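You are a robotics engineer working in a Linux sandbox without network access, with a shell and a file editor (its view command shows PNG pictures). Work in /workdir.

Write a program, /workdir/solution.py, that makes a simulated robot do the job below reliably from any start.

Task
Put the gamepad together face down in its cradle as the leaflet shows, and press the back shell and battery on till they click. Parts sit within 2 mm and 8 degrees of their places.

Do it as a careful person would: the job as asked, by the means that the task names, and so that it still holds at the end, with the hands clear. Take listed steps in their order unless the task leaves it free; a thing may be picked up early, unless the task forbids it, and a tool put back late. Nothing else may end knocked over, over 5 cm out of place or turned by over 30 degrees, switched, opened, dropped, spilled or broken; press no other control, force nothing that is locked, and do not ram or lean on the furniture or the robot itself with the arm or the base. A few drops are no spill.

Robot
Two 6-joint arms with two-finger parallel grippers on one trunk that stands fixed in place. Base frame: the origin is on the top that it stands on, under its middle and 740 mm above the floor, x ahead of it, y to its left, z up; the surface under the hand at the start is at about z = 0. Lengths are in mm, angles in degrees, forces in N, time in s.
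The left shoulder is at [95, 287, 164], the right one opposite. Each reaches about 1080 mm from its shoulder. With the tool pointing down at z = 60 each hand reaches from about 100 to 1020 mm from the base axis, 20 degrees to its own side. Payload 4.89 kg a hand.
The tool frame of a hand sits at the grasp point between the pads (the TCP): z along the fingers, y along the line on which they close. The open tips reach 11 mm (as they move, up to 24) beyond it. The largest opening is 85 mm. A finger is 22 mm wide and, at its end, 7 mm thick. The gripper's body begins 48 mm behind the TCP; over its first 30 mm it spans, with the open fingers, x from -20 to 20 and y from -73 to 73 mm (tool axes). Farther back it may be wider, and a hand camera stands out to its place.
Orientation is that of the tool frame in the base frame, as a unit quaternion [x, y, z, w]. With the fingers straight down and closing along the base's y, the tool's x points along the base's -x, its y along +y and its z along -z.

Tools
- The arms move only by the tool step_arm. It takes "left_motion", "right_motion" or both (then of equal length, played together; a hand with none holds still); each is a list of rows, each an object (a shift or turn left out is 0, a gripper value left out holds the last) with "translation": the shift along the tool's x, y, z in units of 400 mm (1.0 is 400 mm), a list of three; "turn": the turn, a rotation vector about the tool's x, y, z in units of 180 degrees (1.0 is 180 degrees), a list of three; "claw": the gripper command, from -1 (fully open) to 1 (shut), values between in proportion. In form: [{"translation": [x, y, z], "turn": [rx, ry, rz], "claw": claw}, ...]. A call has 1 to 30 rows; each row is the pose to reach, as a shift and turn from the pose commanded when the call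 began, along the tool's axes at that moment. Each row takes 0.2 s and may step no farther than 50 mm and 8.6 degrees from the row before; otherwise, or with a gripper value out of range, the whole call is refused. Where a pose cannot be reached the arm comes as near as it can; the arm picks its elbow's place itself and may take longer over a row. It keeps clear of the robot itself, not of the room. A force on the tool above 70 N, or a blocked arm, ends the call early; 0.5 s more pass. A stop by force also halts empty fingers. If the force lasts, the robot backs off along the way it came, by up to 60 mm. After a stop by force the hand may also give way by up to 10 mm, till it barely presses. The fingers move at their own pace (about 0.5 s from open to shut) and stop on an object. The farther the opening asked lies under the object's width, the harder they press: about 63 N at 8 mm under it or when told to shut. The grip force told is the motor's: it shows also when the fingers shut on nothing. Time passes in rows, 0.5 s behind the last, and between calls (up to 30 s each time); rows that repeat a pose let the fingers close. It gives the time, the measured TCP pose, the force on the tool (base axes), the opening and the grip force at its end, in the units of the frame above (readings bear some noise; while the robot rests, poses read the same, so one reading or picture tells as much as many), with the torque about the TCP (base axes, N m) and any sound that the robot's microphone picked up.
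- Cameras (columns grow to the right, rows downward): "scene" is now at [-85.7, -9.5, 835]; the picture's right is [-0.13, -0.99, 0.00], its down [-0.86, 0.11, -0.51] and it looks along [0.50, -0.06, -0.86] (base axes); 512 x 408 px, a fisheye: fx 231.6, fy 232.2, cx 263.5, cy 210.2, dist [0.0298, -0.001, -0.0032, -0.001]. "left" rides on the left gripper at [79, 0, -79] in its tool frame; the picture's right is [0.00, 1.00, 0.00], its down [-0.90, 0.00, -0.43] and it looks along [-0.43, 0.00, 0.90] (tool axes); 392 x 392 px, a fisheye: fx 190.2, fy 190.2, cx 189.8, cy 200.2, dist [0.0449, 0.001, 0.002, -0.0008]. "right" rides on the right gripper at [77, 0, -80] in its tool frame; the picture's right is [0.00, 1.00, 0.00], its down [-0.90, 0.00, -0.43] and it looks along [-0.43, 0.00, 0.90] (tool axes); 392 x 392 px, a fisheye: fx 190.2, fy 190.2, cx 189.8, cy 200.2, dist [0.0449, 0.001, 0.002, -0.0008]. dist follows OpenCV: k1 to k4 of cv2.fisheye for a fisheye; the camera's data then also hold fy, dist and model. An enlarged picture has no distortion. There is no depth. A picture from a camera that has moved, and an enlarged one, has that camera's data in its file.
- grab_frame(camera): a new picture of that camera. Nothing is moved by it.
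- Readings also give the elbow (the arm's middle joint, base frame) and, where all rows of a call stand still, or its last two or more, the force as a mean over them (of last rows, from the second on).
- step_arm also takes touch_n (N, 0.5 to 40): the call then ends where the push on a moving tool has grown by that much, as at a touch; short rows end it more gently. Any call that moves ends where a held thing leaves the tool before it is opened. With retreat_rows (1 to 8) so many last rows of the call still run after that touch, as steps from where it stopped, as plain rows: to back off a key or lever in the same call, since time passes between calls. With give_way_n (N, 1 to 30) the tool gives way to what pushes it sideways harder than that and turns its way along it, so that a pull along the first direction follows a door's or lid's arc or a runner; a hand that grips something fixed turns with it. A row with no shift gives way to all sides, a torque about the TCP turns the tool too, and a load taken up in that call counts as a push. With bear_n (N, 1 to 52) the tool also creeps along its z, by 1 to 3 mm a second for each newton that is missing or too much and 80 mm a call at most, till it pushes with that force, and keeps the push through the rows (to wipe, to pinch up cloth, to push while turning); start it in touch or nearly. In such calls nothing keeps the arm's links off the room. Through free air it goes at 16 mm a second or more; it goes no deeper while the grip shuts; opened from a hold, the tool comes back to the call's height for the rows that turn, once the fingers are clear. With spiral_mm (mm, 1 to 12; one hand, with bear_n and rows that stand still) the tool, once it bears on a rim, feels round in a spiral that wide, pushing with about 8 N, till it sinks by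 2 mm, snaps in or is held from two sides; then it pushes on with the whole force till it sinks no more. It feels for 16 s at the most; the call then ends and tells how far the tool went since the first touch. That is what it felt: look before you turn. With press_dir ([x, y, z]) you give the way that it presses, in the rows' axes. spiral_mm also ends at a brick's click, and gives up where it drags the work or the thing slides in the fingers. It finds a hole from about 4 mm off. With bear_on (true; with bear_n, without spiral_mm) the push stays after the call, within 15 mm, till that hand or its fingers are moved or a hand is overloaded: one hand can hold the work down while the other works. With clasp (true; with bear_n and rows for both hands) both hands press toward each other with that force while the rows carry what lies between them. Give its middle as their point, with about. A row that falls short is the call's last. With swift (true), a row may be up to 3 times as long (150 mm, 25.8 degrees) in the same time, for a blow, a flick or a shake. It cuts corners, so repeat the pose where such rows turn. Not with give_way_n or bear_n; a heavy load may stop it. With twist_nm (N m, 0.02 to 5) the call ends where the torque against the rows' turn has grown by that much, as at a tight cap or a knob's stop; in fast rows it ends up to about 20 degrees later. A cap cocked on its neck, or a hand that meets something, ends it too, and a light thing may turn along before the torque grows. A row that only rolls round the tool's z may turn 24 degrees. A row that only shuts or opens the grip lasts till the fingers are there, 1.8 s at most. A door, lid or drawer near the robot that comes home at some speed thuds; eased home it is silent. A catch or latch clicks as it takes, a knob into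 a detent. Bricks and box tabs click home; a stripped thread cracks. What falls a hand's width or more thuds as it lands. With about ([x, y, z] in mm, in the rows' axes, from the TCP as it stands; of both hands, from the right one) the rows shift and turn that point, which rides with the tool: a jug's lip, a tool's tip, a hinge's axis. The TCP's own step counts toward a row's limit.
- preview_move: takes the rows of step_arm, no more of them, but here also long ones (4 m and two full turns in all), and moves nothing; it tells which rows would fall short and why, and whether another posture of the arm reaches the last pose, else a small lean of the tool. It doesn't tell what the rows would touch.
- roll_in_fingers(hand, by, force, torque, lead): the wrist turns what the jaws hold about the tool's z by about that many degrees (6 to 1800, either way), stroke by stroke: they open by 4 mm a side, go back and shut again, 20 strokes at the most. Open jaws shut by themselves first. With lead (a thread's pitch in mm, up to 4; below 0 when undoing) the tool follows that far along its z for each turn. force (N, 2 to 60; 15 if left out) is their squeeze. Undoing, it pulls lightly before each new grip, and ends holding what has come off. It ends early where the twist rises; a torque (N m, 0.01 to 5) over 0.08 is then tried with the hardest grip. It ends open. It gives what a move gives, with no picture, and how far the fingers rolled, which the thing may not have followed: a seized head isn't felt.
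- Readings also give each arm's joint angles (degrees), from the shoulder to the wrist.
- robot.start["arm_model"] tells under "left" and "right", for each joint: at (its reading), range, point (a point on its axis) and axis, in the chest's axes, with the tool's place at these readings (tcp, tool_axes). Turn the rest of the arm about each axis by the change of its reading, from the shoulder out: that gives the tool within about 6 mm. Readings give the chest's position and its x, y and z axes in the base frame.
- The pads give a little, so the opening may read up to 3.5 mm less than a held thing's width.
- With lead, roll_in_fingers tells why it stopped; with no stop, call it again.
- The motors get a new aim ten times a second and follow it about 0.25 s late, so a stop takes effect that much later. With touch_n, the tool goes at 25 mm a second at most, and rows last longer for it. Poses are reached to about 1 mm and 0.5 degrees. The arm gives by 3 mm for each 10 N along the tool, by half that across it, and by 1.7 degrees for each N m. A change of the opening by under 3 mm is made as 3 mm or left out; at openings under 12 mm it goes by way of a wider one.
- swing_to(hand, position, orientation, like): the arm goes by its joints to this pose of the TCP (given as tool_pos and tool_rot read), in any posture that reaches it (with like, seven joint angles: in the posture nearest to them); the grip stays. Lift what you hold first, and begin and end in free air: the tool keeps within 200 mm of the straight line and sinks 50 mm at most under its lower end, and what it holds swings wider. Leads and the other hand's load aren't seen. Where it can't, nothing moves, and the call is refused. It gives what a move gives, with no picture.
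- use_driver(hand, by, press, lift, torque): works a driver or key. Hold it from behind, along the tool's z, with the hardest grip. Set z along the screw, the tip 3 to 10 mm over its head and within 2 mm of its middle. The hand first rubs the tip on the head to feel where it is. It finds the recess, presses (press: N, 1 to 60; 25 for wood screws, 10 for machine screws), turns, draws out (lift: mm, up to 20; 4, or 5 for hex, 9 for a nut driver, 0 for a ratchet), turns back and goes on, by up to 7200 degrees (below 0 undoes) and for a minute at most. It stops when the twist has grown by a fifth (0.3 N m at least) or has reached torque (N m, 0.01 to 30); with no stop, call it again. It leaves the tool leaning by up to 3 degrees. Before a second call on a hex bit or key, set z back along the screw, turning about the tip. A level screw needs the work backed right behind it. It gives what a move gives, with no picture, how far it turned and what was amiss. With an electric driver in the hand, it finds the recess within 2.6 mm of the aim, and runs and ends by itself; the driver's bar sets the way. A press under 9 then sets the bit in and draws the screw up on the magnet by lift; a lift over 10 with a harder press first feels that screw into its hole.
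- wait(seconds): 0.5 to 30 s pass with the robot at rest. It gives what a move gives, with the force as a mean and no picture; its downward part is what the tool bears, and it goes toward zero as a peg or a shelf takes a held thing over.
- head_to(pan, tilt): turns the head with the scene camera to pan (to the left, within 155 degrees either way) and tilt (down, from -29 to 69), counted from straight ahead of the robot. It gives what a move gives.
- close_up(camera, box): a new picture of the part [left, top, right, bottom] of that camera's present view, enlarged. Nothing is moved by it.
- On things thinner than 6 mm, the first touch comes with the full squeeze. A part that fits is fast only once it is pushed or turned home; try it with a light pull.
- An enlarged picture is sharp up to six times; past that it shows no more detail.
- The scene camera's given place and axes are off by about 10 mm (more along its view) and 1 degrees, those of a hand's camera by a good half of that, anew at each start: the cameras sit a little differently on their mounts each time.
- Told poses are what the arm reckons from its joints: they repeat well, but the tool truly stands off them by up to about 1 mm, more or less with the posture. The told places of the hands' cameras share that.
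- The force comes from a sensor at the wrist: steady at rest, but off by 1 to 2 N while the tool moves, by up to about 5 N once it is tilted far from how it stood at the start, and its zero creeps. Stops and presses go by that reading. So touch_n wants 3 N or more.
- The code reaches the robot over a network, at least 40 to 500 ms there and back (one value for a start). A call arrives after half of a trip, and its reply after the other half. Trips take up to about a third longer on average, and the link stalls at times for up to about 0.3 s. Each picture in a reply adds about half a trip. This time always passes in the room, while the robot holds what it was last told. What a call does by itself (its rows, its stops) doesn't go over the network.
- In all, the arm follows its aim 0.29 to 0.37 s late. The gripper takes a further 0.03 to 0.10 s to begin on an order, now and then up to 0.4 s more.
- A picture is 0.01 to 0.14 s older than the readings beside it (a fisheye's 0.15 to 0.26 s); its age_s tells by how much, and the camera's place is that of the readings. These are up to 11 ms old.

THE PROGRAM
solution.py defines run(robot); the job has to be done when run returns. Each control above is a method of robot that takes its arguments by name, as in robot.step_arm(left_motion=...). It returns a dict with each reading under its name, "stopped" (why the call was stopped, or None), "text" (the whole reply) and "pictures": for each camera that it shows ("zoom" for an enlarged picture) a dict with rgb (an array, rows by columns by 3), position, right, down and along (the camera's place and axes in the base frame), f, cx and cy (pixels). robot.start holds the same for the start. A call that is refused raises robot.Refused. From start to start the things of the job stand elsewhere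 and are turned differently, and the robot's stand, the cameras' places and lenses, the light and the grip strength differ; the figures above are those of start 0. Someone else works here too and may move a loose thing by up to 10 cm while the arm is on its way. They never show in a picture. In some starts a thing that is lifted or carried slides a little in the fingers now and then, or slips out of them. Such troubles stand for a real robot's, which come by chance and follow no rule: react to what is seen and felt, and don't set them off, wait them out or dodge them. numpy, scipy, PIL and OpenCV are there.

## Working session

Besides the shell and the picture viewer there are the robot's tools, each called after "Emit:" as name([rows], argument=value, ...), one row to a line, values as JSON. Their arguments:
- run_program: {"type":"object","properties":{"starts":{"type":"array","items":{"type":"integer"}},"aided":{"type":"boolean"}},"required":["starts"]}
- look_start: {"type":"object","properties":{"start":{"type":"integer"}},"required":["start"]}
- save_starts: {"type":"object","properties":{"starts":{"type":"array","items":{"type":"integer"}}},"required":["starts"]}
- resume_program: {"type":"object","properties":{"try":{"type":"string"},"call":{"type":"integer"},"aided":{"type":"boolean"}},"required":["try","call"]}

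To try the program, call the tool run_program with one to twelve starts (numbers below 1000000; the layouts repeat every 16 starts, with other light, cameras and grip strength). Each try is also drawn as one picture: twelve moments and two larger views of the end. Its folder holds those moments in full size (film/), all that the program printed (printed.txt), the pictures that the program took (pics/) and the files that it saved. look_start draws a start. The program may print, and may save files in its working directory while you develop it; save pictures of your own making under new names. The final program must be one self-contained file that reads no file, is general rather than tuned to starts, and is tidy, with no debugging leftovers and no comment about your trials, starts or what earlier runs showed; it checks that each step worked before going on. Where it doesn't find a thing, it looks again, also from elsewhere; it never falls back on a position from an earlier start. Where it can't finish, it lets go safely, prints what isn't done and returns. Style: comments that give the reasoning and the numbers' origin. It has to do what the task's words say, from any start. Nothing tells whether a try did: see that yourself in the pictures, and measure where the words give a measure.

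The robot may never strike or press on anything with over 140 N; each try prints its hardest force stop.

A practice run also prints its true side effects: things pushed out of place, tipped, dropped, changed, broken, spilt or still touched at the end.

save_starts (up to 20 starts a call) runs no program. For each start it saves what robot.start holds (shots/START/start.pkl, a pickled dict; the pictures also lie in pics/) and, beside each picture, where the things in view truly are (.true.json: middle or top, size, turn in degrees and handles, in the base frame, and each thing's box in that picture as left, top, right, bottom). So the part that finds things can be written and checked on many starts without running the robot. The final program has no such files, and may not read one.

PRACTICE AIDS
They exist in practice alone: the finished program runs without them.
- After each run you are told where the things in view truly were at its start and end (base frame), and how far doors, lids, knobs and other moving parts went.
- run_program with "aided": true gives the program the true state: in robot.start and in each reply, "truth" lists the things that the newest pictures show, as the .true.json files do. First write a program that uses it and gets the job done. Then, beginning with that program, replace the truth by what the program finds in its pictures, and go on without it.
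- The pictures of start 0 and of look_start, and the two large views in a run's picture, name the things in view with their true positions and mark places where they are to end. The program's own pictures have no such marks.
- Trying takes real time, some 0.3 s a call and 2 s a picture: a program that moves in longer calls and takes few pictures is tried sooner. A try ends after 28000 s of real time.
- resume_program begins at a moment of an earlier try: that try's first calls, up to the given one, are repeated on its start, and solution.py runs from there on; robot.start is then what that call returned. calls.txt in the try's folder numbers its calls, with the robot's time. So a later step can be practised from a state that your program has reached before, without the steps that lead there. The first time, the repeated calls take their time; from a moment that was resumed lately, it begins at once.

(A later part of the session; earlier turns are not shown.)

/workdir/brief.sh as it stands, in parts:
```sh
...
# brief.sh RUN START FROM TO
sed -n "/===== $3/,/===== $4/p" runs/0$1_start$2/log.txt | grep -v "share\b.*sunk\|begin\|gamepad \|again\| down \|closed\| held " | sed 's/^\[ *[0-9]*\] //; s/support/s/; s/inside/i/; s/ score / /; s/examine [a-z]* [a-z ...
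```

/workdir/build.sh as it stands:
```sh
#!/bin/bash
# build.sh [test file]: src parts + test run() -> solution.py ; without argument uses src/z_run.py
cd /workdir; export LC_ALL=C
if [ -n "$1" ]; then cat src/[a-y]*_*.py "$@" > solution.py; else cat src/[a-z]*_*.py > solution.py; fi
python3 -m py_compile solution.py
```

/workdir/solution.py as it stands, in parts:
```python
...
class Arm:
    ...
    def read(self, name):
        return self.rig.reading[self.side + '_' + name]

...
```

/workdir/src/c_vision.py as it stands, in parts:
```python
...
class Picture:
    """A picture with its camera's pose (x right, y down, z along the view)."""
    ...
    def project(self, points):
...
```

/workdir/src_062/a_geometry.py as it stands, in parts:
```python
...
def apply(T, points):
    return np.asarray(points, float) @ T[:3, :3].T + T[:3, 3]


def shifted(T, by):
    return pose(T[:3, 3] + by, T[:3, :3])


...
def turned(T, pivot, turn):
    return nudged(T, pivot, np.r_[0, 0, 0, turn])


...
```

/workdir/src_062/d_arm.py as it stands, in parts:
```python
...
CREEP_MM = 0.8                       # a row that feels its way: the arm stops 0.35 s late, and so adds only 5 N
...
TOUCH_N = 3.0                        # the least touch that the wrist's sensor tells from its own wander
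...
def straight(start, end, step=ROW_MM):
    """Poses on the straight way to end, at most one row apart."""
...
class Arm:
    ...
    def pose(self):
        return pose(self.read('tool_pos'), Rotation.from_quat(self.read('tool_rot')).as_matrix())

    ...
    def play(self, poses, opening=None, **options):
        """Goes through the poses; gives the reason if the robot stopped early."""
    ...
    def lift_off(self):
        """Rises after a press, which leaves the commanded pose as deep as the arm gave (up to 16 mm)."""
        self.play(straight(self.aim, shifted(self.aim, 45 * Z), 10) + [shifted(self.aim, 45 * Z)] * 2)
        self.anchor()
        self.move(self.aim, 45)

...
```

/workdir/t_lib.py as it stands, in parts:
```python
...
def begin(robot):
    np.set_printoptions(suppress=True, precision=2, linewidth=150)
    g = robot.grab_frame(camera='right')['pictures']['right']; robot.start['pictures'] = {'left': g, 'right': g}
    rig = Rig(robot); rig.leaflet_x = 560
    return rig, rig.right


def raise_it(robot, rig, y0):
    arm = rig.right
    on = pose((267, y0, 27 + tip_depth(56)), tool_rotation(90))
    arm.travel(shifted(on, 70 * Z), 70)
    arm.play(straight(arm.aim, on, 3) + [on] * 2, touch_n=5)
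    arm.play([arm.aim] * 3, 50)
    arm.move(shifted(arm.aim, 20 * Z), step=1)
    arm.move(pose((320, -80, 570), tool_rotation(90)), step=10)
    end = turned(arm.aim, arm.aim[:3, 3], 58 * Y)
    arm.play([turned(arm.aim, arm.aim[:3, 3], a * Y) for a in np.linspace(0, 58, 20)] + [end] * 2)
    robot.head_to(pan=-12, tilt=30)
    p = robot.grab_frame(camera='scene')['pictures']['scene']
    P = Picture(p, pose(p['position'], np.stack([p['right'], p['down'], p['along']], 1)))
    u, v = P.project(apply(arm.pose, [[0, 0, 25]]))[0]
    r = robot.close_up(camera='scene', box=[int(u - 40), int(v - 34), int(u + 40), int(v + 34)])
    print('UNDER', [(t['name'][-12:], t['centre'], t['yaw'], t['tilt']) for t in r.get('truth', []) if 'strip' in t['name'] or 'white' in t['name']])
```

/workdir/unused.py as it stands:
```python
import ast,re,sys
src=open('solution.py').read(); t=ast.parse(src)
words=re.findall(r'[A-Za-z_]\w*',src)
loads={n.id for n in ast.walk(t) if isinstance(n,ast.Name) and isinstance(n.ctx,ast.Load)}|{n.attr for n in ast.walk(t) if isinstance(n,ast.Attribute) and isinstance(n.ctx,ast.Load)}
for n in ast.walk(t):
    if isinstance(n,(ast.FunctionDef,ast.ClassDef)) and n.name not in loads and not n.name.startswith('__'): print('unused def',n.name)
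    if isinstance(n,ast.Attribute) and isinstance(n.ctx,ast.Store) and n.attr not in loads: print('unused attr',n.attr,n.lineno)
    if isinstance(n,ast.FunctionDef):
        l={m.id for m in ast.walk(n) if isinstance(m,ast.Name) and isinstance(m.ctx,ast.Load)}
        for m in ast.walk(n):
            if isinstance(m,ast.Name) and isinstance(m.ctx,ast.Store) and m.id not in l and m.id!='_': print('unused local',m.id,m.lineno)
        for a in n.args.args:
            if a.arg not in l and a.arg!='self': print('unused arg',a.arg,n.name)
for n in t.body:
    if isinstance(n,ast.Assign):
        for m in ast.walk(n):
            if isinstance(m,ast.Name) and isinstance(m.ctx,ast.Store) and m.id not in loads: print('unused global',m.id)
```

Emit:
resume_program(try="062_start112008", call=905, aided=true)

```text
start 112008: the program ran to its end; ended at 1529 s after 20 calls; force stops 0; side effects: gp front is still touched; gp rear is still touched; picture: runs/089_start112008/film.png
truly, at the start (base frame, mm): gamepad face shell middle [406.0, 223.0, 26.0], turned 80.0 degrees; cross key middle [141.0, 188.0, 6.0], turned 174.0 degrees; orange gamepad button middle [44.0, 155.0, 6.0], turned 29.0 degrees; green gamepad button middle [174.0, 353.0, 6.0], turned -88.0 degrees; pink gamepad button middle [118.0, 100.0, 6.0], turned -84.0 degrees; blue gamepad button middle [62.0, 63.0, 6.0], turned 133.0 degrees; white gamepad button middle [133.0, 28.0, 6.0], turned -53.0 degrees; menu key strip middle [212.0, 173.0, 16.0], turned 160.0 degrees; shoulder key middle [320.0, 354.0, 5.0], turned 151.0 degrees; shoulder key middle [260.0, 271.0, 15.0], turned -112.0 degrees; small vibration motor middle [273.0, 186.0, 19.0], turned 151.0 degrees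; small vibration motor middle [163.0, 243.0, 9.0], turned -174.0 degrees; rubber contact pad middle [228.0, -95.0, 21.0], turned -90.0 degrees; rubber contact pad middle [228.0, -160.0, 21.0], turned -90.0 degrees; gamepad circuit board middle [300.0, -160.0, 23.0], turned -90.0 degrees; gamepad back shell middle [417.0, -103.0, 19.0], turned 93.0 degrees
truly, at the end (base frame, mm): gamepad face shell middle [301.0, -80.0, 572.0], turned -90.0 degrees; cross key middle [299.0, -128.0, 563.0], turned -90.0 degrees; orange gamepad button middle [306.0, -32.0, 552.0], turned 109.0 degrees; green gamepad button middle [299.0, -20.0, 563.0], turned 167.0 degrees; pink gamepad button middle [293.0, -32.0, 574.0], turned 16.0 degrees; blue gamepad button middle [299.0, -44.0, 563.0], turned -66.0 degrees; white gamepad button middle [305.0, -80.0, 553.0], turned -50.0 degrees; menu key strip middle [292.0, -79.0, 573.0], turned 78.0 degrees; shoulder key middle [319.0, -120.0, 539.0], turned -90.0 degrees; gamepad back shell middle [309.0, -80.0, 577.0], turned -90.0 degrees; clip-on battery middle [326.0, -80.0, 573.0], turned 90.0 degrees
52 [-4.6 -6.1 25.6]
UNDER [('mepad button', [305.0, -80.0, 553.0], -50.0, 58), ('nu key strip', [292.0, -79.0, 573.0], 78.0, 56)]
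```

Emit:
resume_program(try="062_start112008", call=905, aided=true)

```text
start 112008: the program ran to its end; ended at 1528 s after 20 calls; force stops 0; side effects: gp front is still touched; gp rear is still touched; picture: runs/090_start112008/film.png
truly, at the start (base frame, mm): gamepad face shell middle [406.0, 223.0, 26.0], turned 80.0 degrees; cross key middle [141.0, 188.0, 6.0], turned 174.0 degrees; orange gamepad button middle [44.0, 155.0, 6.0], turned 29.0 degrees; green gamepad button middle [174.0, 353.0, 6.0], turned -88.0 degrees; pink gamepad button middle [118.0, 100.0, 6.0], turned -84.0 degrees; blue gamepad button middle [62.0, 63.0, 6.0], turned 133.0 degrees; white gamepad button middle [133.0, 28.0, 6.0], turned -53.0 degrees; menu key strip middle [212.0, 173.0, 16.0], turned 160.0 degrees; shoulder key middle [320.0, 354.0, 5.0], turned 151.0 degrees; shoulder key middle [260.0, 271.0, 15.0], turned -112.0 degrees; small vibration motor middle [273.0, 186.0, 19.0], turned 151.0 degrees; small vibration motor middle [163.0, 243.0, 9.0], turned -174.0 degrees; rubber contact pad middle [228.0, -95.0, 21.0], turned -90.0 degrees; rubber contact pad middle [228.0, -160.0, 21.0], turned -90.0 degrees; gamepad circuit board middle [300.0, -160.0, 23.0], turned -90.0 degrees; gamepad back shell middle [417.0, -103.0, 19.0], turned 93.0 degrees
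truly, at the end (base frame, mm): gamepad face shell middle [301.0, -80.0, 572.0], turned -90.0 degrees; cross key middle [299.0, -128.0, 563.0], turned -90.0 degrees; orange gamepad button middle [306.0, -32.0, 552.0], turned 109.0 degrees; green gamepad button middle [299.0, -20.0, 563.0], turned 168.0 degrees; pink gamepad button middle [293.0, -32.0, 573.0], turned 16.0 degrees; blue gamepad button middle [299.0, -44.0, 563.0], turned -65.0 degrees; white gamepad button middle [306.0, -80.0, 552.0], turned 67.0 degrees; menu key strip middle [292.0, -79.0, 572.0], turned 78.0 degrees; shoulder key middle [319.0, -120.0, 538.0], turned -90.0 degrees; gamepad back shell middle [309.0, -80.0, 576.0], turned -90.0 degrees; clip-on battery middle [326.0, -80.0, 573.0], turned 90.0 degrees
52 [-4.2 -6.1 25.7]
UNDER [('mepad button', [306.0, -80.0, 552.0], 67.0, 58), ('nu key strip', [292.0, -79.0, 572.0], 78.0, 56)]
```

Emit:
resume_program(try="062_start112008", call=905, aided=true)

```text
start 112008: the program ran to its end; ended at 1529 s after 20 calls; force stops 0; side effects: gp front is still touched; gp rear is still touched; picture: runs/091_start112008/film.png
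truly, at the start (base frame, mm): gamepad face shell middle [406.0, 223.0, 26.0], turned 80.0 degrees; cross key middle [141.0, 188.0, 6.0], turned 174.0 degrees; orange gamepad button middle [44.0, 155.0, 6.0], turned 29.0 degrees; green gamepad button middle [174.0, 353.0, 6.0], turned -88.0 degrees; pink gamepad button middle [118.0, 100.0, 6.0], turned -84.0 degrees; blue gamepad button middle [62.0, 63.0, 6.0], turned 133.0 degrees; white gamepad button middle [133.0, 28.0, 6.0], turned -53.0 degrees; menu key strip middle [212.0, 173.0, 16.0], turned 160.0 degrees; shoulder key middle [320.0, 354.0, 5.0], turned 151.0 degrees; shoulder key middle [260.0, 271.0, 15.0], turned -112.0 degrees; small vibration motor middle [273.0, 186.0, 19.0], turned 151.0 degrees; small vibration motor middle [163.0, 243.0, 9.0], turned -174.0 degrees; rubber contact pad middle [228.0, -95.0, 21.0], turned -90.0 degrees; rubber contact pad middle [228.0, -160.0, 21.0], turned -90.0 degrees; gamepad circuit board middle [300.0, -160.0, 23.0], turned -90.0 degrees; gamepad back shell middle [417.0, -103.0, 19.0], turned 93.0 degrees
truly, at the end (base frame, mm): gamepad face shell middle [301.0, -80.0, 572.0], turned -90.0 degrees; cross key middle [299.0, -128.0, 563.0], turned -90.0 degrees; orange gamepad button middle [306.0, -32.0, 553.0], turned 109.0 degrees; green gamepad button middle [299.0, -20.0, 563.0], turned 168.0 degrees; pink gamepad button middle [293.0, -32.0, 574.0], turned 16.0 degrees; blue gamepad button middle [299.0, -44.0, 563.0], turned -66.0 degrees; white gamepad button middle [306.0, -80.0, 553.0], turned 3.0 degrees; menu key strip middle [293.0, -79.0, 573.0], turned 78.0 degrees; shoulder key middle [319.0, -120.0, 539.0], turned -90.0 degrees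; gamepad back shell middle [309.0, -80.0, 577.0], turned -90.0 degrees; clip-on battery middle [326.0, -80.0, 573.0], turned 90.0 degrees
52 [-4.1 -6.3 25.7]
UNDER [('mepad button', [306.0, -80.0, 553.0], 3.0, 58), ('nu key strip', [293.0, -79.0, 573.0], 78.0, 56)]
```

Emit:
resume_program(try="062_start112008", call=905, aided=true)

```text
start 112008: the program ran to its end; ended at 1528 s after 20 calls; force stops 0; side effects: gp front is still touched; gp rear is still touched; picture: runs/092_start112008/film.png
truly, at the start (base frame, mm): gamepad face shell middle [406.0, 223.0, 26.0], turned 80.0 degrees; cross key middle [141.0, 188.0, 6.0], turned 174.0 degrees; orange gamepad button middle [44.0, 155.0, 6.0], turned 29.0 degrees; green gamepad button middle [174.0, 353.0, 6.0], turned -88.0 degrees; pink gamepad button middle [118.0, 100.0, 6.0], turned -84.0 degrees; blue gamepad button middle [62.0, 63.0, 6.0], turned 133.0 degrees; white gamepad button middle [133.0, 28.0, 6.0], turned -53.0 degrees; menu key strip middle [212.0, 173.0, 16.0], turned 160.0 degrees; shoulder key middle [320.0, 354.0, 5.0], turned 151.0 degrees; shoulder key middle [260.0, 271.0, 15.0], turned -112.0 degrees; small vibration motor middle [273.0, 186.0, 19.0], turned 151.0 degrees; small vibration motor middle [163.0, 243.0, 9.0], turned -174.0 degrees; rubber contact pad middle [228.0, -95.0, 21.0], turned -90.0 degrees; rubber contact pad middle [228.0, -160.0, 21.0], turned -90.0 degrees; gamepad circuit board middle [300.0, -160.0, 23.0], turned -90.0 degrees; gamepad back shell middle [417.0, -103.0, 19.0], turned 93.0 degrees
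truly, at the end (base frame, mm): gamepad face shell middle [301.0, -81.0, 572.0], turned -90.0 degrees; cross key middle [299.0, -128.0, 563.0], turned -90.0 degrees; orange gamepad button middle [306.0, -33.0, 552.0], turned 109.0 degrees; green gamepad button middle [299.0, -20.0, 563.0], turned 168.0 degrees; pink gamepad button middle [292.0, -33.0, 573.0], turned 16.0 degrees; blue gamepad button middle [299.0, -45.0, 563.0], turned -65.0 degrees; white gamepad button middle [305.0, -81.0, 553.0], turned -23.0 degrees; menu key strip middle [292.0, -80.0, 572.0], turned 78.0 degrees; shoulder key middle [319.0, -120.0, 538.0], turned -90.0 degrees; gamepad back shell middle [309.0, -81.0, 577.0], turned -90.0 degrees; clip-on battery middle [326.0, -81.0, 573.0], turned 90.0 degrees
52 [-4.4 -6.4 25.6]
UNDER [('mepad button', [305.0, -81.0, 553.0], -23.0, 58), ('nu key strip', [292.0, -80.0, 572.0], 78.0, 56)]
```

```bash
cd /workdir
for r in 085_start96003 086_start144013 087_start112008 088_start112008 089_start112008 090_start112008 091_start112008 092_start112008; do echo $r $(stat -c %y runs/$r/solution.py | cut -c12-19) $(stat -c %y runs/$r/film.png | cut -c12-19); done; uptime; free -m | head -2; ps aux --sort=-%cpu | head -4 | cut -c1-150
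```

```text
085_start96003 19:16:03 00:00:00
086_start144013 20:18:46 00:00:00
087_start112008 21:04:53 00:00:00
088_start112008 22:24:37 00:00:00
089_start112008 23:18:43 00:00:00
090_start112008 23:29:12 00:00:00
091_start112008 23:38:21 00:00:00
092_start112008 23:47:40 00:00:00
 23:58:42 up 1 day,  2:54,  0 users,  load average: 0.09, 0.04, 0.00
               total        used        free      shared  buff/cache   available
Mem:            3984         299        3739          13         138        3684
USER       PID %CPU %MEM    VSZ   RSS TTY      STAT START   TIME COMMAND
agent    17791  5.8  0.0   5988  3248 ?        S    23:58   0:00 bash /dev/fd/3
root         1  0.2  0.3  64160 13428 ?        S<Ll Dec27   3:48 /process_api --firecracker-init --addr 0.0.0.0:2024 --max-ws-buffer-size 32768 --bloc
```

Emit:
resume_program(try="062_start112008", call=904, aided=true)

```text
start 112008: the program ran to its end; ended at 1524 s after 20 calls; force stops 0; side effects: gp front is still touched; gp rear is still touched; picture: runs/093_start112008/film.png
truly, at the start (base frame, mm): gamepad face shell middle [406.0, 223.0, 26.0], turned 80.0 degrees; cross key middle [141.0, 188.0, 6.0], turned 174.0 degrees; orange gamepad button middle [44.0, 155.0, 6.0], turned 29.0 degrees; green gamepad button middle [174.0, 353.0, 6.0], turned -88.0 degrees; pink gamepad button middle [118.0, 100.0, 6.0], turned -84.0 degrees; blue gamepad button middle [62.0, 63.0, 6.0], turned 133.0 degrees; white gamepad button middle [133.0, 28.0, 6.0], turned -53.0 degrees; menu key strip middle [212.0, 173.0, 16.0], turned 160.0 degrees; shoulder key middle [320.0, 354.0, 5.0], turned 151.0 degrees; shoulder key middle [260.0, 271.0, 15.0], turned -112.0 degrees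; small vibration motor middle [273.0, 186.0, 19.0], turned 151.0 degrees; small vibration motor middle [163.0, 243.0, 9.0], turned -174.0 degrees; rubber contact pad middle [228.0, -95.0, 21.0], turned -90.0 degrees; rubber contact pad middle [228.0, -160.0, 21.0], turned -90.0 degrees; gamepad circuit board middle [300.0, -160.0, 23.0], turned -90.0 degrees; gamepad back shell middle [417.0, -103.0, 19.0], turned 93.0 degrees
truly, at the end (base frame, mm): gamepad face shell middle [302.0, -79.0, 572.0], turned -90.0 degrees; cross key middle [300.0, -127.0, 563.0], turned -90.0 degrees; orange gamepad button middle [306.0, -31.0, 552.0], turned 109.0 degrees; green gamepad button middle [300.0, -19.0, 563.0], turned 167.0 degrees; pink gamepad button middle [293.0, -31.0, 574.0], turned 17.0 degrees; blue gamepad button middle [300.0, -44.0, 563.0], turned -65.0 degrees; white gamepad button middle [306.0, -79.0, 553.0], turned 86.0 degrees; menu key strip middle [293.0, -78.0, 573.0], turned 78.0 degrees; shoulder key middle [319.0, -119.0, 539.0], turned -90.0 degrees; shoulder key middle [319.0, -39.0, 539.0], turned -90.0 degrees; small vibration motor middle [289.0, -132.0, 595.0], turned -94.0 degrees; small vibration motor middle [289.0, -26.0, 595.0], turned -54.0 degrees; gamepad back shell middle [310.0, -79.0, 577.0], turned -90.0 degrees; clip-on battery middle [326.0, -79.0, 573.0], turned 90.0 degrees
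52 [-6.  -3.7 24. ]
UNDER [('mepad button', [306.0, -79.0, 553.0], 86.0, 58), ('nu key strip', [293.0, -78.0, 573.0], 78.0, 56)]
```

```bash
cd /workdir
cat > /tmp/t_probe.py <<'E'
def see(robot, rig, what):
    arm = rig.right
    p = robot.grab_frame(camera='scene')['pictures']['scene']
    P = Picture(p, pose(p['position'], np.stack([p['right'], p['down'], p['along']], 1)))
    u, v = P.project(apply(arm.pose, [[0, 0, 25]]))[0]
    r = robot.close_up(camera='scene', box=[int(u - 40), int(v - 34), int(u + 40), int(v + 34)])
    print(what, [(t['name'][-12:], t['centre'], t['yaw'], t['tilt']) for t in r.get('truth', []) if 'strip' in t['name'] or 'white' in t['name']])


def run(robot):
    rig, arm = begin(robot)
    arm.lift_off()
    raise_it(robot, rig, 40)
    robot.wait(seconds=1); see(robot, rig, 'wait')
    view = arm.aim
    tilts = lambda a, b: [turned(view, view[:3, 3], (k - 58) * Y) for k in np.linspace(a, b, int(abs(a - b) / 6) + 2)[1:]]
    arm.play(tilts(58, 88) + tilts(88, 88) * 3 + tilts(88, 58) + [view] * 2); see(robot, rig, 'after 88')
E
./build.sh t_lib.py /tmp/t_probe.py
```

```text
(no output)
```

Emit:
resume_program(try="062_start112008", call=904, aided=true)

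```text
start 112008: the program ran to its end; ended at 1526 s after 23 calls; force stops 0; side effects: gp rear is still touched; picture: runs/094_start112008/film.png
truly, at the start (base frame, mm): gamepad face shell middle [406.0, 223.0, 26.0], turned 80.0 degrees; cross key middle [141.0, 188.0, 6.0], turned 174.0 degrees; orange gamepad button middle [44.0, 155.0, 6.0], turned 29.0 degrees; green gamepad button middle [174.0, 353.0, 6.0], turned -88.0 degrees; pink gamepad button middle [118.0, 100.0, 6.0], turned -84.0 degrees; blue gamepad button middle [62.0, 63.0, 6.0], turned 133.0 degrees; white gamepad button middle [133.0, 28.0, 6.0], turned -53.0 degrees; menu key strip middle [212.0, 173.0, 16.0], turned 160.0 degrees; shoulder key middle [320.0, 354.0, 5.0], turned 151.0 degrees; shoulder key middle [260.0, 271.0, 15.0], turned -112.0 degrees; small vibration motor middle [273.0, 186.0, 19.0], turned 151.0 degrees; small vibration motor middle [163.0, 243.0, 9.0], turned -174.0 degrees; rubber contact pad middle [228.0, -95.0, 21.0], turned -90.0 degrees; rubber contact pad middle [228.0, -160.0, 21.0], turned -90.0 degrees; gamepad circuit board middle [300.0, -160.0, 23.0], turned -90.0 degrees; gamepad back shell middle [417.0, -103.0, 19.0], turned 93.0 degrees
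truly, at the end (base frame, mm): gamepad face shell middle [294.0, -80.0, 567.0], turned -91.0 degrees; cross key middle [291.0, -127.0, 558.0], turned -91.0 degrees; orange gamepad button middle [301.0, -32.0, 548.0], turned 108.0 degrees; green gamepad button middle [294.0, -19.0, 558.0], turned 168.0 degrees; pink gamepad button middle [286.0, -31.0, 569.0], turned 14.0 degrees; blue gamepad button middle [293.0, -44.0, 558.0], turned -65.0 degrees; white gamepad button middle [299.0, -79.0, 548.0], turned 70.0 degrees; menu key strip middle [288.0, -79.0, 566.0], turned 89.0 degrees; shoulder key middle [312.0, -120.0, 534.0], turned -91.0 degrees; shoulder key middle [314.0, -40.0, 535.0], turned -91.0 degrees; gamepad back shell middle [302.0, -80.0, 572.0], turned -91.0 degrees; clip-on battery middle [320.0, -80.0, 570.0], turned 89.0 degrees
UNDER [('mepad button', [299.0, -79.0, 548.0], 72.0, 56), ('nu key strip', [285.0, -78.0, 567.0], 79.0, 54)]
wait [('mepad button', [299.0, -79.0, 548.0], 70.0, 56), ('nu key strip', [285.0, -78.0, 567.0], 80.0, 54)]
after 88 [('mepad button', [299.0, -79.0, 548.0], 70.0, 56), ('nu key strip', [288.0, -79.0, 566.0], 89.0, 56)]
```

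```bash
cd /workdir
sed -n '700,722p' runs/062_start112008/calls.txt | tr '\n' ';'; for r in 077 078 079 080; do echo; echo == $r; sed -n '/^def run/,$p' runs/${r}_start112008/solution.py | cut -c1-170; done; for s in 96003 144013 112008 256009; do sed -n '/===== back/,/===== battery/p' runs/085_start$s/log.txt | grep "press\|lower\|CHECK\|HEARD" | sed 's/^\[ *[0-9]*\] //; s/stopped in row.*/TOUCH/' | cut -c1-100; done
```

```text
700 1185.0 s step_arm;701 1186.0 s swing_to;702 1187.4 s step_arm;703 1190.4 s step_arm;704 1191.6 s step_arm;705 1193.8 s step_arm;706 1193.9 s close_up;707 1194.1 s close_up;708 1195.0 s preview_move;709 1196.6 s step_arm;710 1199.5 s step_arm;711 1204.1 s step_arm;712 1205.7 s step_arm;713 1207.3 s step_arm;714 1208.9 s step_arm;715 1211.1 s step_arm;716 1212.1 s swing_to;717 1213.7 s step_arm;718 1219.1 s preview_move;719 1221.2 s step_arm;720 1221.3 s close_up;721 1221.5 s preview_move;722 1223.7 s step_arm;
== 077
def run(robot):
    for r in (robot.start, robot.grab_frame(camera='scene')):
        print([(t['name'][-12:], t['centre'], t['yaw'], t['tilt']) for t in r.get('truth', []) if any(w in t['name'] for w in ('strip', 'circuit', 'back'))])

== 078
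def run(robot):
    for r in (robot.start, robot.grab_frame(camera='scene')):
        print([(t['name'][-12:], t['centre'], t['yaw'], t['tilt']) for t in r.get('truth', []) if any(w in t['name'] for w in ('strip', 'circuit', 'back'))])

== 079
def run(robot):
    for r in (robot.start, robot.grab_frame(camera='scene')):
        print([(t['name'][-12:], t['centre'], t['yaw'], t['tilt']) for t in r.get('truth', []) if any(w in t['name'] for w in ('strip', 'circuit', 'back'))])

== 080
def run(robot):
    np.set_printoptions(suppress=True, precision=2, linewidth=150)
    g = robot.grab_frame(camera='right')['pictures']['right']; robot.start['pictures'] = {'left': g, 'right': g}
    rig = Rig(robot); rig.leaflet_x = 560
    underside(robot, rig, 40)
lower to -1.0: [ 0.05 -0.23  3.13] [-0.1  0.1  0.5] TOUCH
CHECK back shell [0.05 0.02 1.37] [ 0.1 -0.3  0.1] support 0.59 share 0.74 raised 0.60
press 13.0 [0.29 0.31 1.58] [-3.2 -2.2 12.7]
press 26.0 [0.19 0.41 1.28] [-5.2 -6.3 25.7]
HEARD  snap
press 39.0 [-0.11  0.01 -0.02] [-7.9 -9.5 38.2]
lower to -1.0: [ 0.17 -0.28  3.08] [-0.1  0.3  1. ] TOUCH
CHECK back shell [ 0.5  -0.23  2.03] [-0.6 -0.4  0. ] support 0.61 share 0.79 raised 0.62
press 13.0 [0.25 0.31 1.69] [-1.3  0.3 12.1]
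press 26.0 [0.35 0.41 1.49] [-4.2 -1.5 23.5]
HEARD  snap
press 39.0 [0.05 0.41 0.09] [-7.  -5.5 37.4]
lower to -1.0: [-0.15 -0.03  1.13] [0.3 0.7 0.6] TOUCH
CHECK back shell [-0.45  0.04  1.13] [-0.2 -0.   0.1] support 0.56 share 0.75 raised 0.56
press 13.0 [0.13 0.97 0.78] [ 0.  -2.3 12.2]
press 26.0 [0.23 0.77 0.48] [-3.8 -3.1 26.8]
HEARD  snap
press 39.0 [-0.07  0.57 -0.52] [ -7.  -10.8  40.8]
lower to -1.0: [-0.04 -0.01  2.63] [0.7 0.  1. ] TOUCH
CHECK back shell [ 0.46 -0.    1.47] [ 0.  -0.3 -0.1] support 0.60 share 0.77 raised 0.60
press 13.0 [0.46 0.66 1.53] [-3.9 -1.8 13.1]
press 26.0 [0.46 0.56 1.03] [-6.3 -2.1 25.3]
HEARD  snap
press 39.0 [ 0.06  0.36 -0.07] [-8.6 -8.1 40.2]
```

```bash
cd /workdir; sed -i 's/step=1)$/step=4)/; s/tool_rotation(90)), step=10)/tool_rotation(90)), step=25)/; s/np.linspace(0, 58, 20)/np.linspace(0, 58, 12)/; s/straight(arm.aim, on, 3) + \[on\] \* 2, touch_n=5)/straight(arm.aim, on, 10) + [on] * 2)/' t_lib.py; cat > /tmp/t_probe.py <<'E'
def run(robot):
    import os
    rng = np.random.default_rng(int.from_bytes(os.urandom(4), 'little'))
    rig, arm = begin(robot)
    under = shifted(arm.aim, -10 * Z)
    arm.play(straight(arm.aim, under, CREEP_MM) + [under], touch_n=TOUCH_N)
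    for push in (13, 26, 39, 52):
        if not rig.snaps:
            arm.play([arm.aim] * 4, bear_n=push + round(rng.uniform(-1, 0), 2))
            print(arm.pose[:3, 3], arm.force)
    arm.lift_off()
    raise_it(robot, rig, 40)
E
./build.sh t_lib.py /tmp/t_probe.py
```

```text
(no output)
```

Emit:
resume_program(try="062_start112008", call=709, aided=true)

```text
start 112008: the program ran to its end; ended at 1229 s after 18 calls; force stops 0; side effects: gp front is still touched; gp rear is still touched; picture: runs/095_start112008/film.png
truly, at the start (base frame, mm): gamepad face shell middle [406.0, 223.0, 26.0], turned 80.0 degrees; cross key middle [141.0, 188.0, 6.0], turned 174.0 degrees; orange gamepad button middle [44.0, 155.0, 6.0], turned 29.0 degrees; green gamepad button middle [174.0, 353.0, 6.0], turned -88.0 degrees; pink gamepad button middle [118.0, 100.0, 6.0], turned -84.0 degrees; blue gamepad button middle [62.0, 63.0, 6.0], turned 133.0 degrees; white gamepad button middle [133.0, 28.0, 6.0], turned -53.0 degrees; menu key strip middle [212.0, 173.0, 16.0], turned 160.0 degrees; shoulder key middle [320.0, 354.0, 5.0], turned 151.0 degrees; shoulder key middle [260.0, 271.0, 15.0], turned -112.0 degrees; small vibration motor middle [273.0, 186.0, 19.0], turned 151.0 degrees; small vibration motor middle [163.0, 243.0, 9.0], turned -174.0 degrees; rubber contact pad middle [228.0, -95.0, 21.0], turned -90.0 degrees; rubber contact pad middle [228.0, -160.0, 21.0], turned -90.0 degrees; gamepad circuit board middle [300.0, -160.0, 23.0], turned -90.0 degrees; gamepad back shell middle [417.0, -103.0, 19.0], turned 93.0 degrees
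truly, at the end (base frame, mm): gamepad face shell middle [301.0, -79.0, 572.0], turned -90.0 degrees; cross key middle [300.0, -128.0, 564.0], turned -90.0 degrees; orange gamepad button middle [305.0, -31.0, 552.0], turned 18.0 degrees; green gamepad button middle [299.0, -19.0, 563.0], turned -132.0 degrees; pink gamepad button middle [292.0, -31.0, 573.0], turned 17.0 degrees; blue gamepad button middle [299.0, -44.0, 563.0], turned -57.0 degrees; white gamepad button middle [306.0, -79.0, 553.0], turned -50.0 degrees; menu key strip middle [295.0, -79.0, 571.0], turned 90.0 degrees; shoulder key middle [319.0, -119.0, 539.0], turned -89.0 degrees; shoulder key middle [319.0, -39.0, 539.0], turned -89.0 degrees; small vibration motor middle [289.0, -132.0, 595.0], turned -98.0 degrees; small vibration motor middle [288.0, -26.0, 594.0], turned -54.0 degrees; gamepad back shell middle [309.0, -79.0, 577.0], turned -89.0 degrees; clip-on battery middle [413.0, 90.0, 17.0], turned 97.0 degrees
[268.6  41.8  71.7] [ 0.3 -2.4 11.5]
[268.8  41.8  71.2] [-2.  -6.1 27. ]
[268.5  41.7  70.3] [-4.1 -8.6 37.4]
UNDER [('mepad button', [306.0, -79.0, 553.0], -50.0, 58), ('nu key strip', [295.0, -79.0, 571.0], 90.0, 58)]
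```

Emit:
resume_program(try="062_start112008", call=709, aided=true)

```text
start 112008: the program ran to its end; ended at 1229 s after 18 calls; force stops 0; side effects: gp front is still touched; gp rear is still touched; picture: runs/096_start112008/film.png
truly, at the start (base frame, mm): gamepad face shell middle [406.0, 223.0, 26.0], turned 80.0 degrees; cross key middle [141.0, 188.0, 6.0], turned 174.0 degrees; orange gamepad button middle [44.0, 155.0, 6.0], turned 29.0 degrees; green gamepad button middle [174.0, 353.0, 6.0], turned -88.0 degrees; pink gamepad button middle [118.0, 100.0, 6.0], turned -84.0 degrees; blue gamepad button middle [62.0, 63.0, 6.0], turned 133.0 degrees; white gamepad button middle [133.0, 28.0, 6.0], turned -53.0 degrees; menu key strip middle [212.0, 173.0, 16.0], turned 160.0 degrees; shoulder key middle [320.0, 354.0, 5.0], turned 151.0 degrees; shoulder key middle [260.0, 271.0, 15.0], turned -112.0 degrees; small vibration motor middle [273.0, 186.0, 19.0], turned 151.0 degrees; small vibration motor middle [163.0, 243.0, 9.0], turned -174.0 degrees; rubber contact pad middle [228.0, -95.0, 21.0], turned -90.0 degrees; rubber contact pad middle [228.0, -160.0, 21.0], turned -90.0 degrees; gamepad circuit board middle [300.0, -160.0, 23.0], turned -90.0 degrees; gamepad back shell middle [417.0, -103.0, 19.0], turned 93.0 degrees
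truly, at the end (base frame, mm): gamepad face shell middle [302.0, -80.0, 572.0], turned -90.0 degrees; cross key middle [300.0, -128.0, 563.0], turned -90.0 degrees; orange gamepad button middle [306.0, -32.0, 552.0], turned 130.0 degrees; green gamepad button middle [300.0, -19.0, 563.0], turned -104.0 degrees; pink gamepad button middle [293.0, -32.0, 574.0], turned 17.0 degrees; blue gamepad button middle [300.0, -44.0, 563.0], turned -54.0 degrees; white gamepad button middle [306.0, -80.0, 553.0], turned 93.0 degrees; menu key strip middle [295.0, -80.0, 571.0], turned 90.0 degrees; shoulder key middle [319.0, -119.0, 539.0], turned -90.0 degrees; gamepad back shell middle [310.0, -80.0, 577.0], turned -90.0 degrees; clip-on battery middle [413.0, 90.0, 17.0], turned 97.0 degrees
[268.6  41.8  71.7] [ 0.3 -2.4 11.5]
[268.8  41.8  71.3] [-1.7 -5.5 24.7]
[268.5  41.7  70.3] [-3.8 -8.4 37.9]
UNDER [('mepad button', [306.0, -80.0, 553.0], 93.0, 58), ('nu key strip', [295.0, -80.0, 571.0], 90.0, 58)]
```

Emit:
resume_program(try="062_start112008", call=709, aided=true)

```text
start 112008: the program ran to its end; ended at 1229 s after 18 calls; force stops 0; side effects: gp front is still touched; gp rear is still touched; picture: runs/097_start112008/film.png
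truly, at the start (base frame, mm): gamepad face shell middle [406.0, 223.0, 26.0], turned 80.0 degrees; cross key middle [141.0, 188.0, 6.0], turned 174.0 degrees; orange gamepad button middle [44.0, 155.0, 6.0], turned 29.0 degrees; green gamepad button middle [174.0, 353.0, 6.0], turned -88.0 degrees; pink gamepad button middle [118.0, 100.0, 6.0], turned -84.0 degrees; blue gamepad button middle [62.0, 63.0, 6.0], turned 133.0 degrees; white gamepad button middle [133.0, 28.0, 6.0], turned -53.0 degrees; menu key strip middle [212.0, 173.0, 16.0], turned 160.0 degrees; shoulder key middle [320.0, 354.0, 5.0], turned 151.0 degrees; shoulder key middle [260.0, 271.0, 15.0], turned -112.0 degrees; small vibration motor middle [273.0, 186.0, 19.0], turned 151.0 degrees; small vibration motor middle [163.0, 243.0, 9.0], turned -174.0 degrees; rubber contact pad middle [228.0, -95.0, 21.0], turned -90.0 degrees; rubber contact pad middle [228.0, -160.0, 21.0], turned -90.0 degrees; gamepad circuit board middle [300.0, -160.0, 23.0], turned -90.0 degrees; gamepad back shell middle [417.0, -103.0, 19.0], turned 93.0 degrees
truly, at the end (base frame, mm): gamepad face shell middle [301.0, -80.0, 572.0], turned -90.0 degrees; cross key middle [299.0, -127.0, 563.0], turned -90.0 degrees; orange gamepad button middle [306.0, -32.0, 552.0], turned 97.0 degrees; green gamepad button middle [299.0, -19.0, 563.0], turned -69.0 degrees; pink gamepad button middle [293.0, -32.0, 574.0], turned 24.0 degrees; blue gamepad button middle [299.0, -44.0, 563.0], turned -54.0 degrees; white gamepad button middle [306.0, -80.0, 553.0], turned -18.0 degrees; menu key strip middle [295.0, -80.0, 571.0], turned 90.0 degrees; shoulder key middle [319.0, -119.0, 539.0], turned -90.0 degrees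; gamepad back shell middle [309.0, -80.0, 577.0], turned -90.0 degrees; clip-on battery middle [413.0, 90.0, 17.0], turned 97.0 degrees
[268.6  41.8  71.7] [ 0.4 -2.7 11.8]
[268.8  41.8  71.2] [-1.8 -6.1 26.8]
[268.5  41.7  70.3] [-4.  -8.9 37.5]
UNDER [('mepad button', [306.0, -80.0, 553.0], -18.0, 58), ('nu key strip', [295.0, -80.0, 571.0], 90.0, 58)]
```

```bash
cd /workdir && cat final.sh && ./final.sh; wc solution.py; python3 unused.py; awk 'length>120' solution.py | wc -l; python3 -c "import ast;ast.parse(open('solution.py').read())"
```

```text
#!/bin/bash
# final.sh: solution.py without the debugging lines
cd /workdir; export LC_ALL=C
cat $(ls src/[a-z]*_*.py | grep -v aa_debug) | grep -v '^ *\(note\|keep\)(\|#D$' > solution.py
python3 -m py_compile solution.py; grep -n "note(\|keep(\|_tb\|shown(" solution.py
  2537  17707 135238 solution.py
unused def run
0
```

```bash
cd /workdir && cp solution.py solution_final_098.py && cp -r src src_098 && python3 -c "
for s in [310000,310001,310018,310035,310052,310069,310086,310103,310120,310137,310155,310173]: print(s, s%16)"
```

```text
310000 0
310001 1
310018 2
310035 3
310052 4
310069 5
310086 6
310103 7
310120 8
310137 9
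310155 11
310173 13
```

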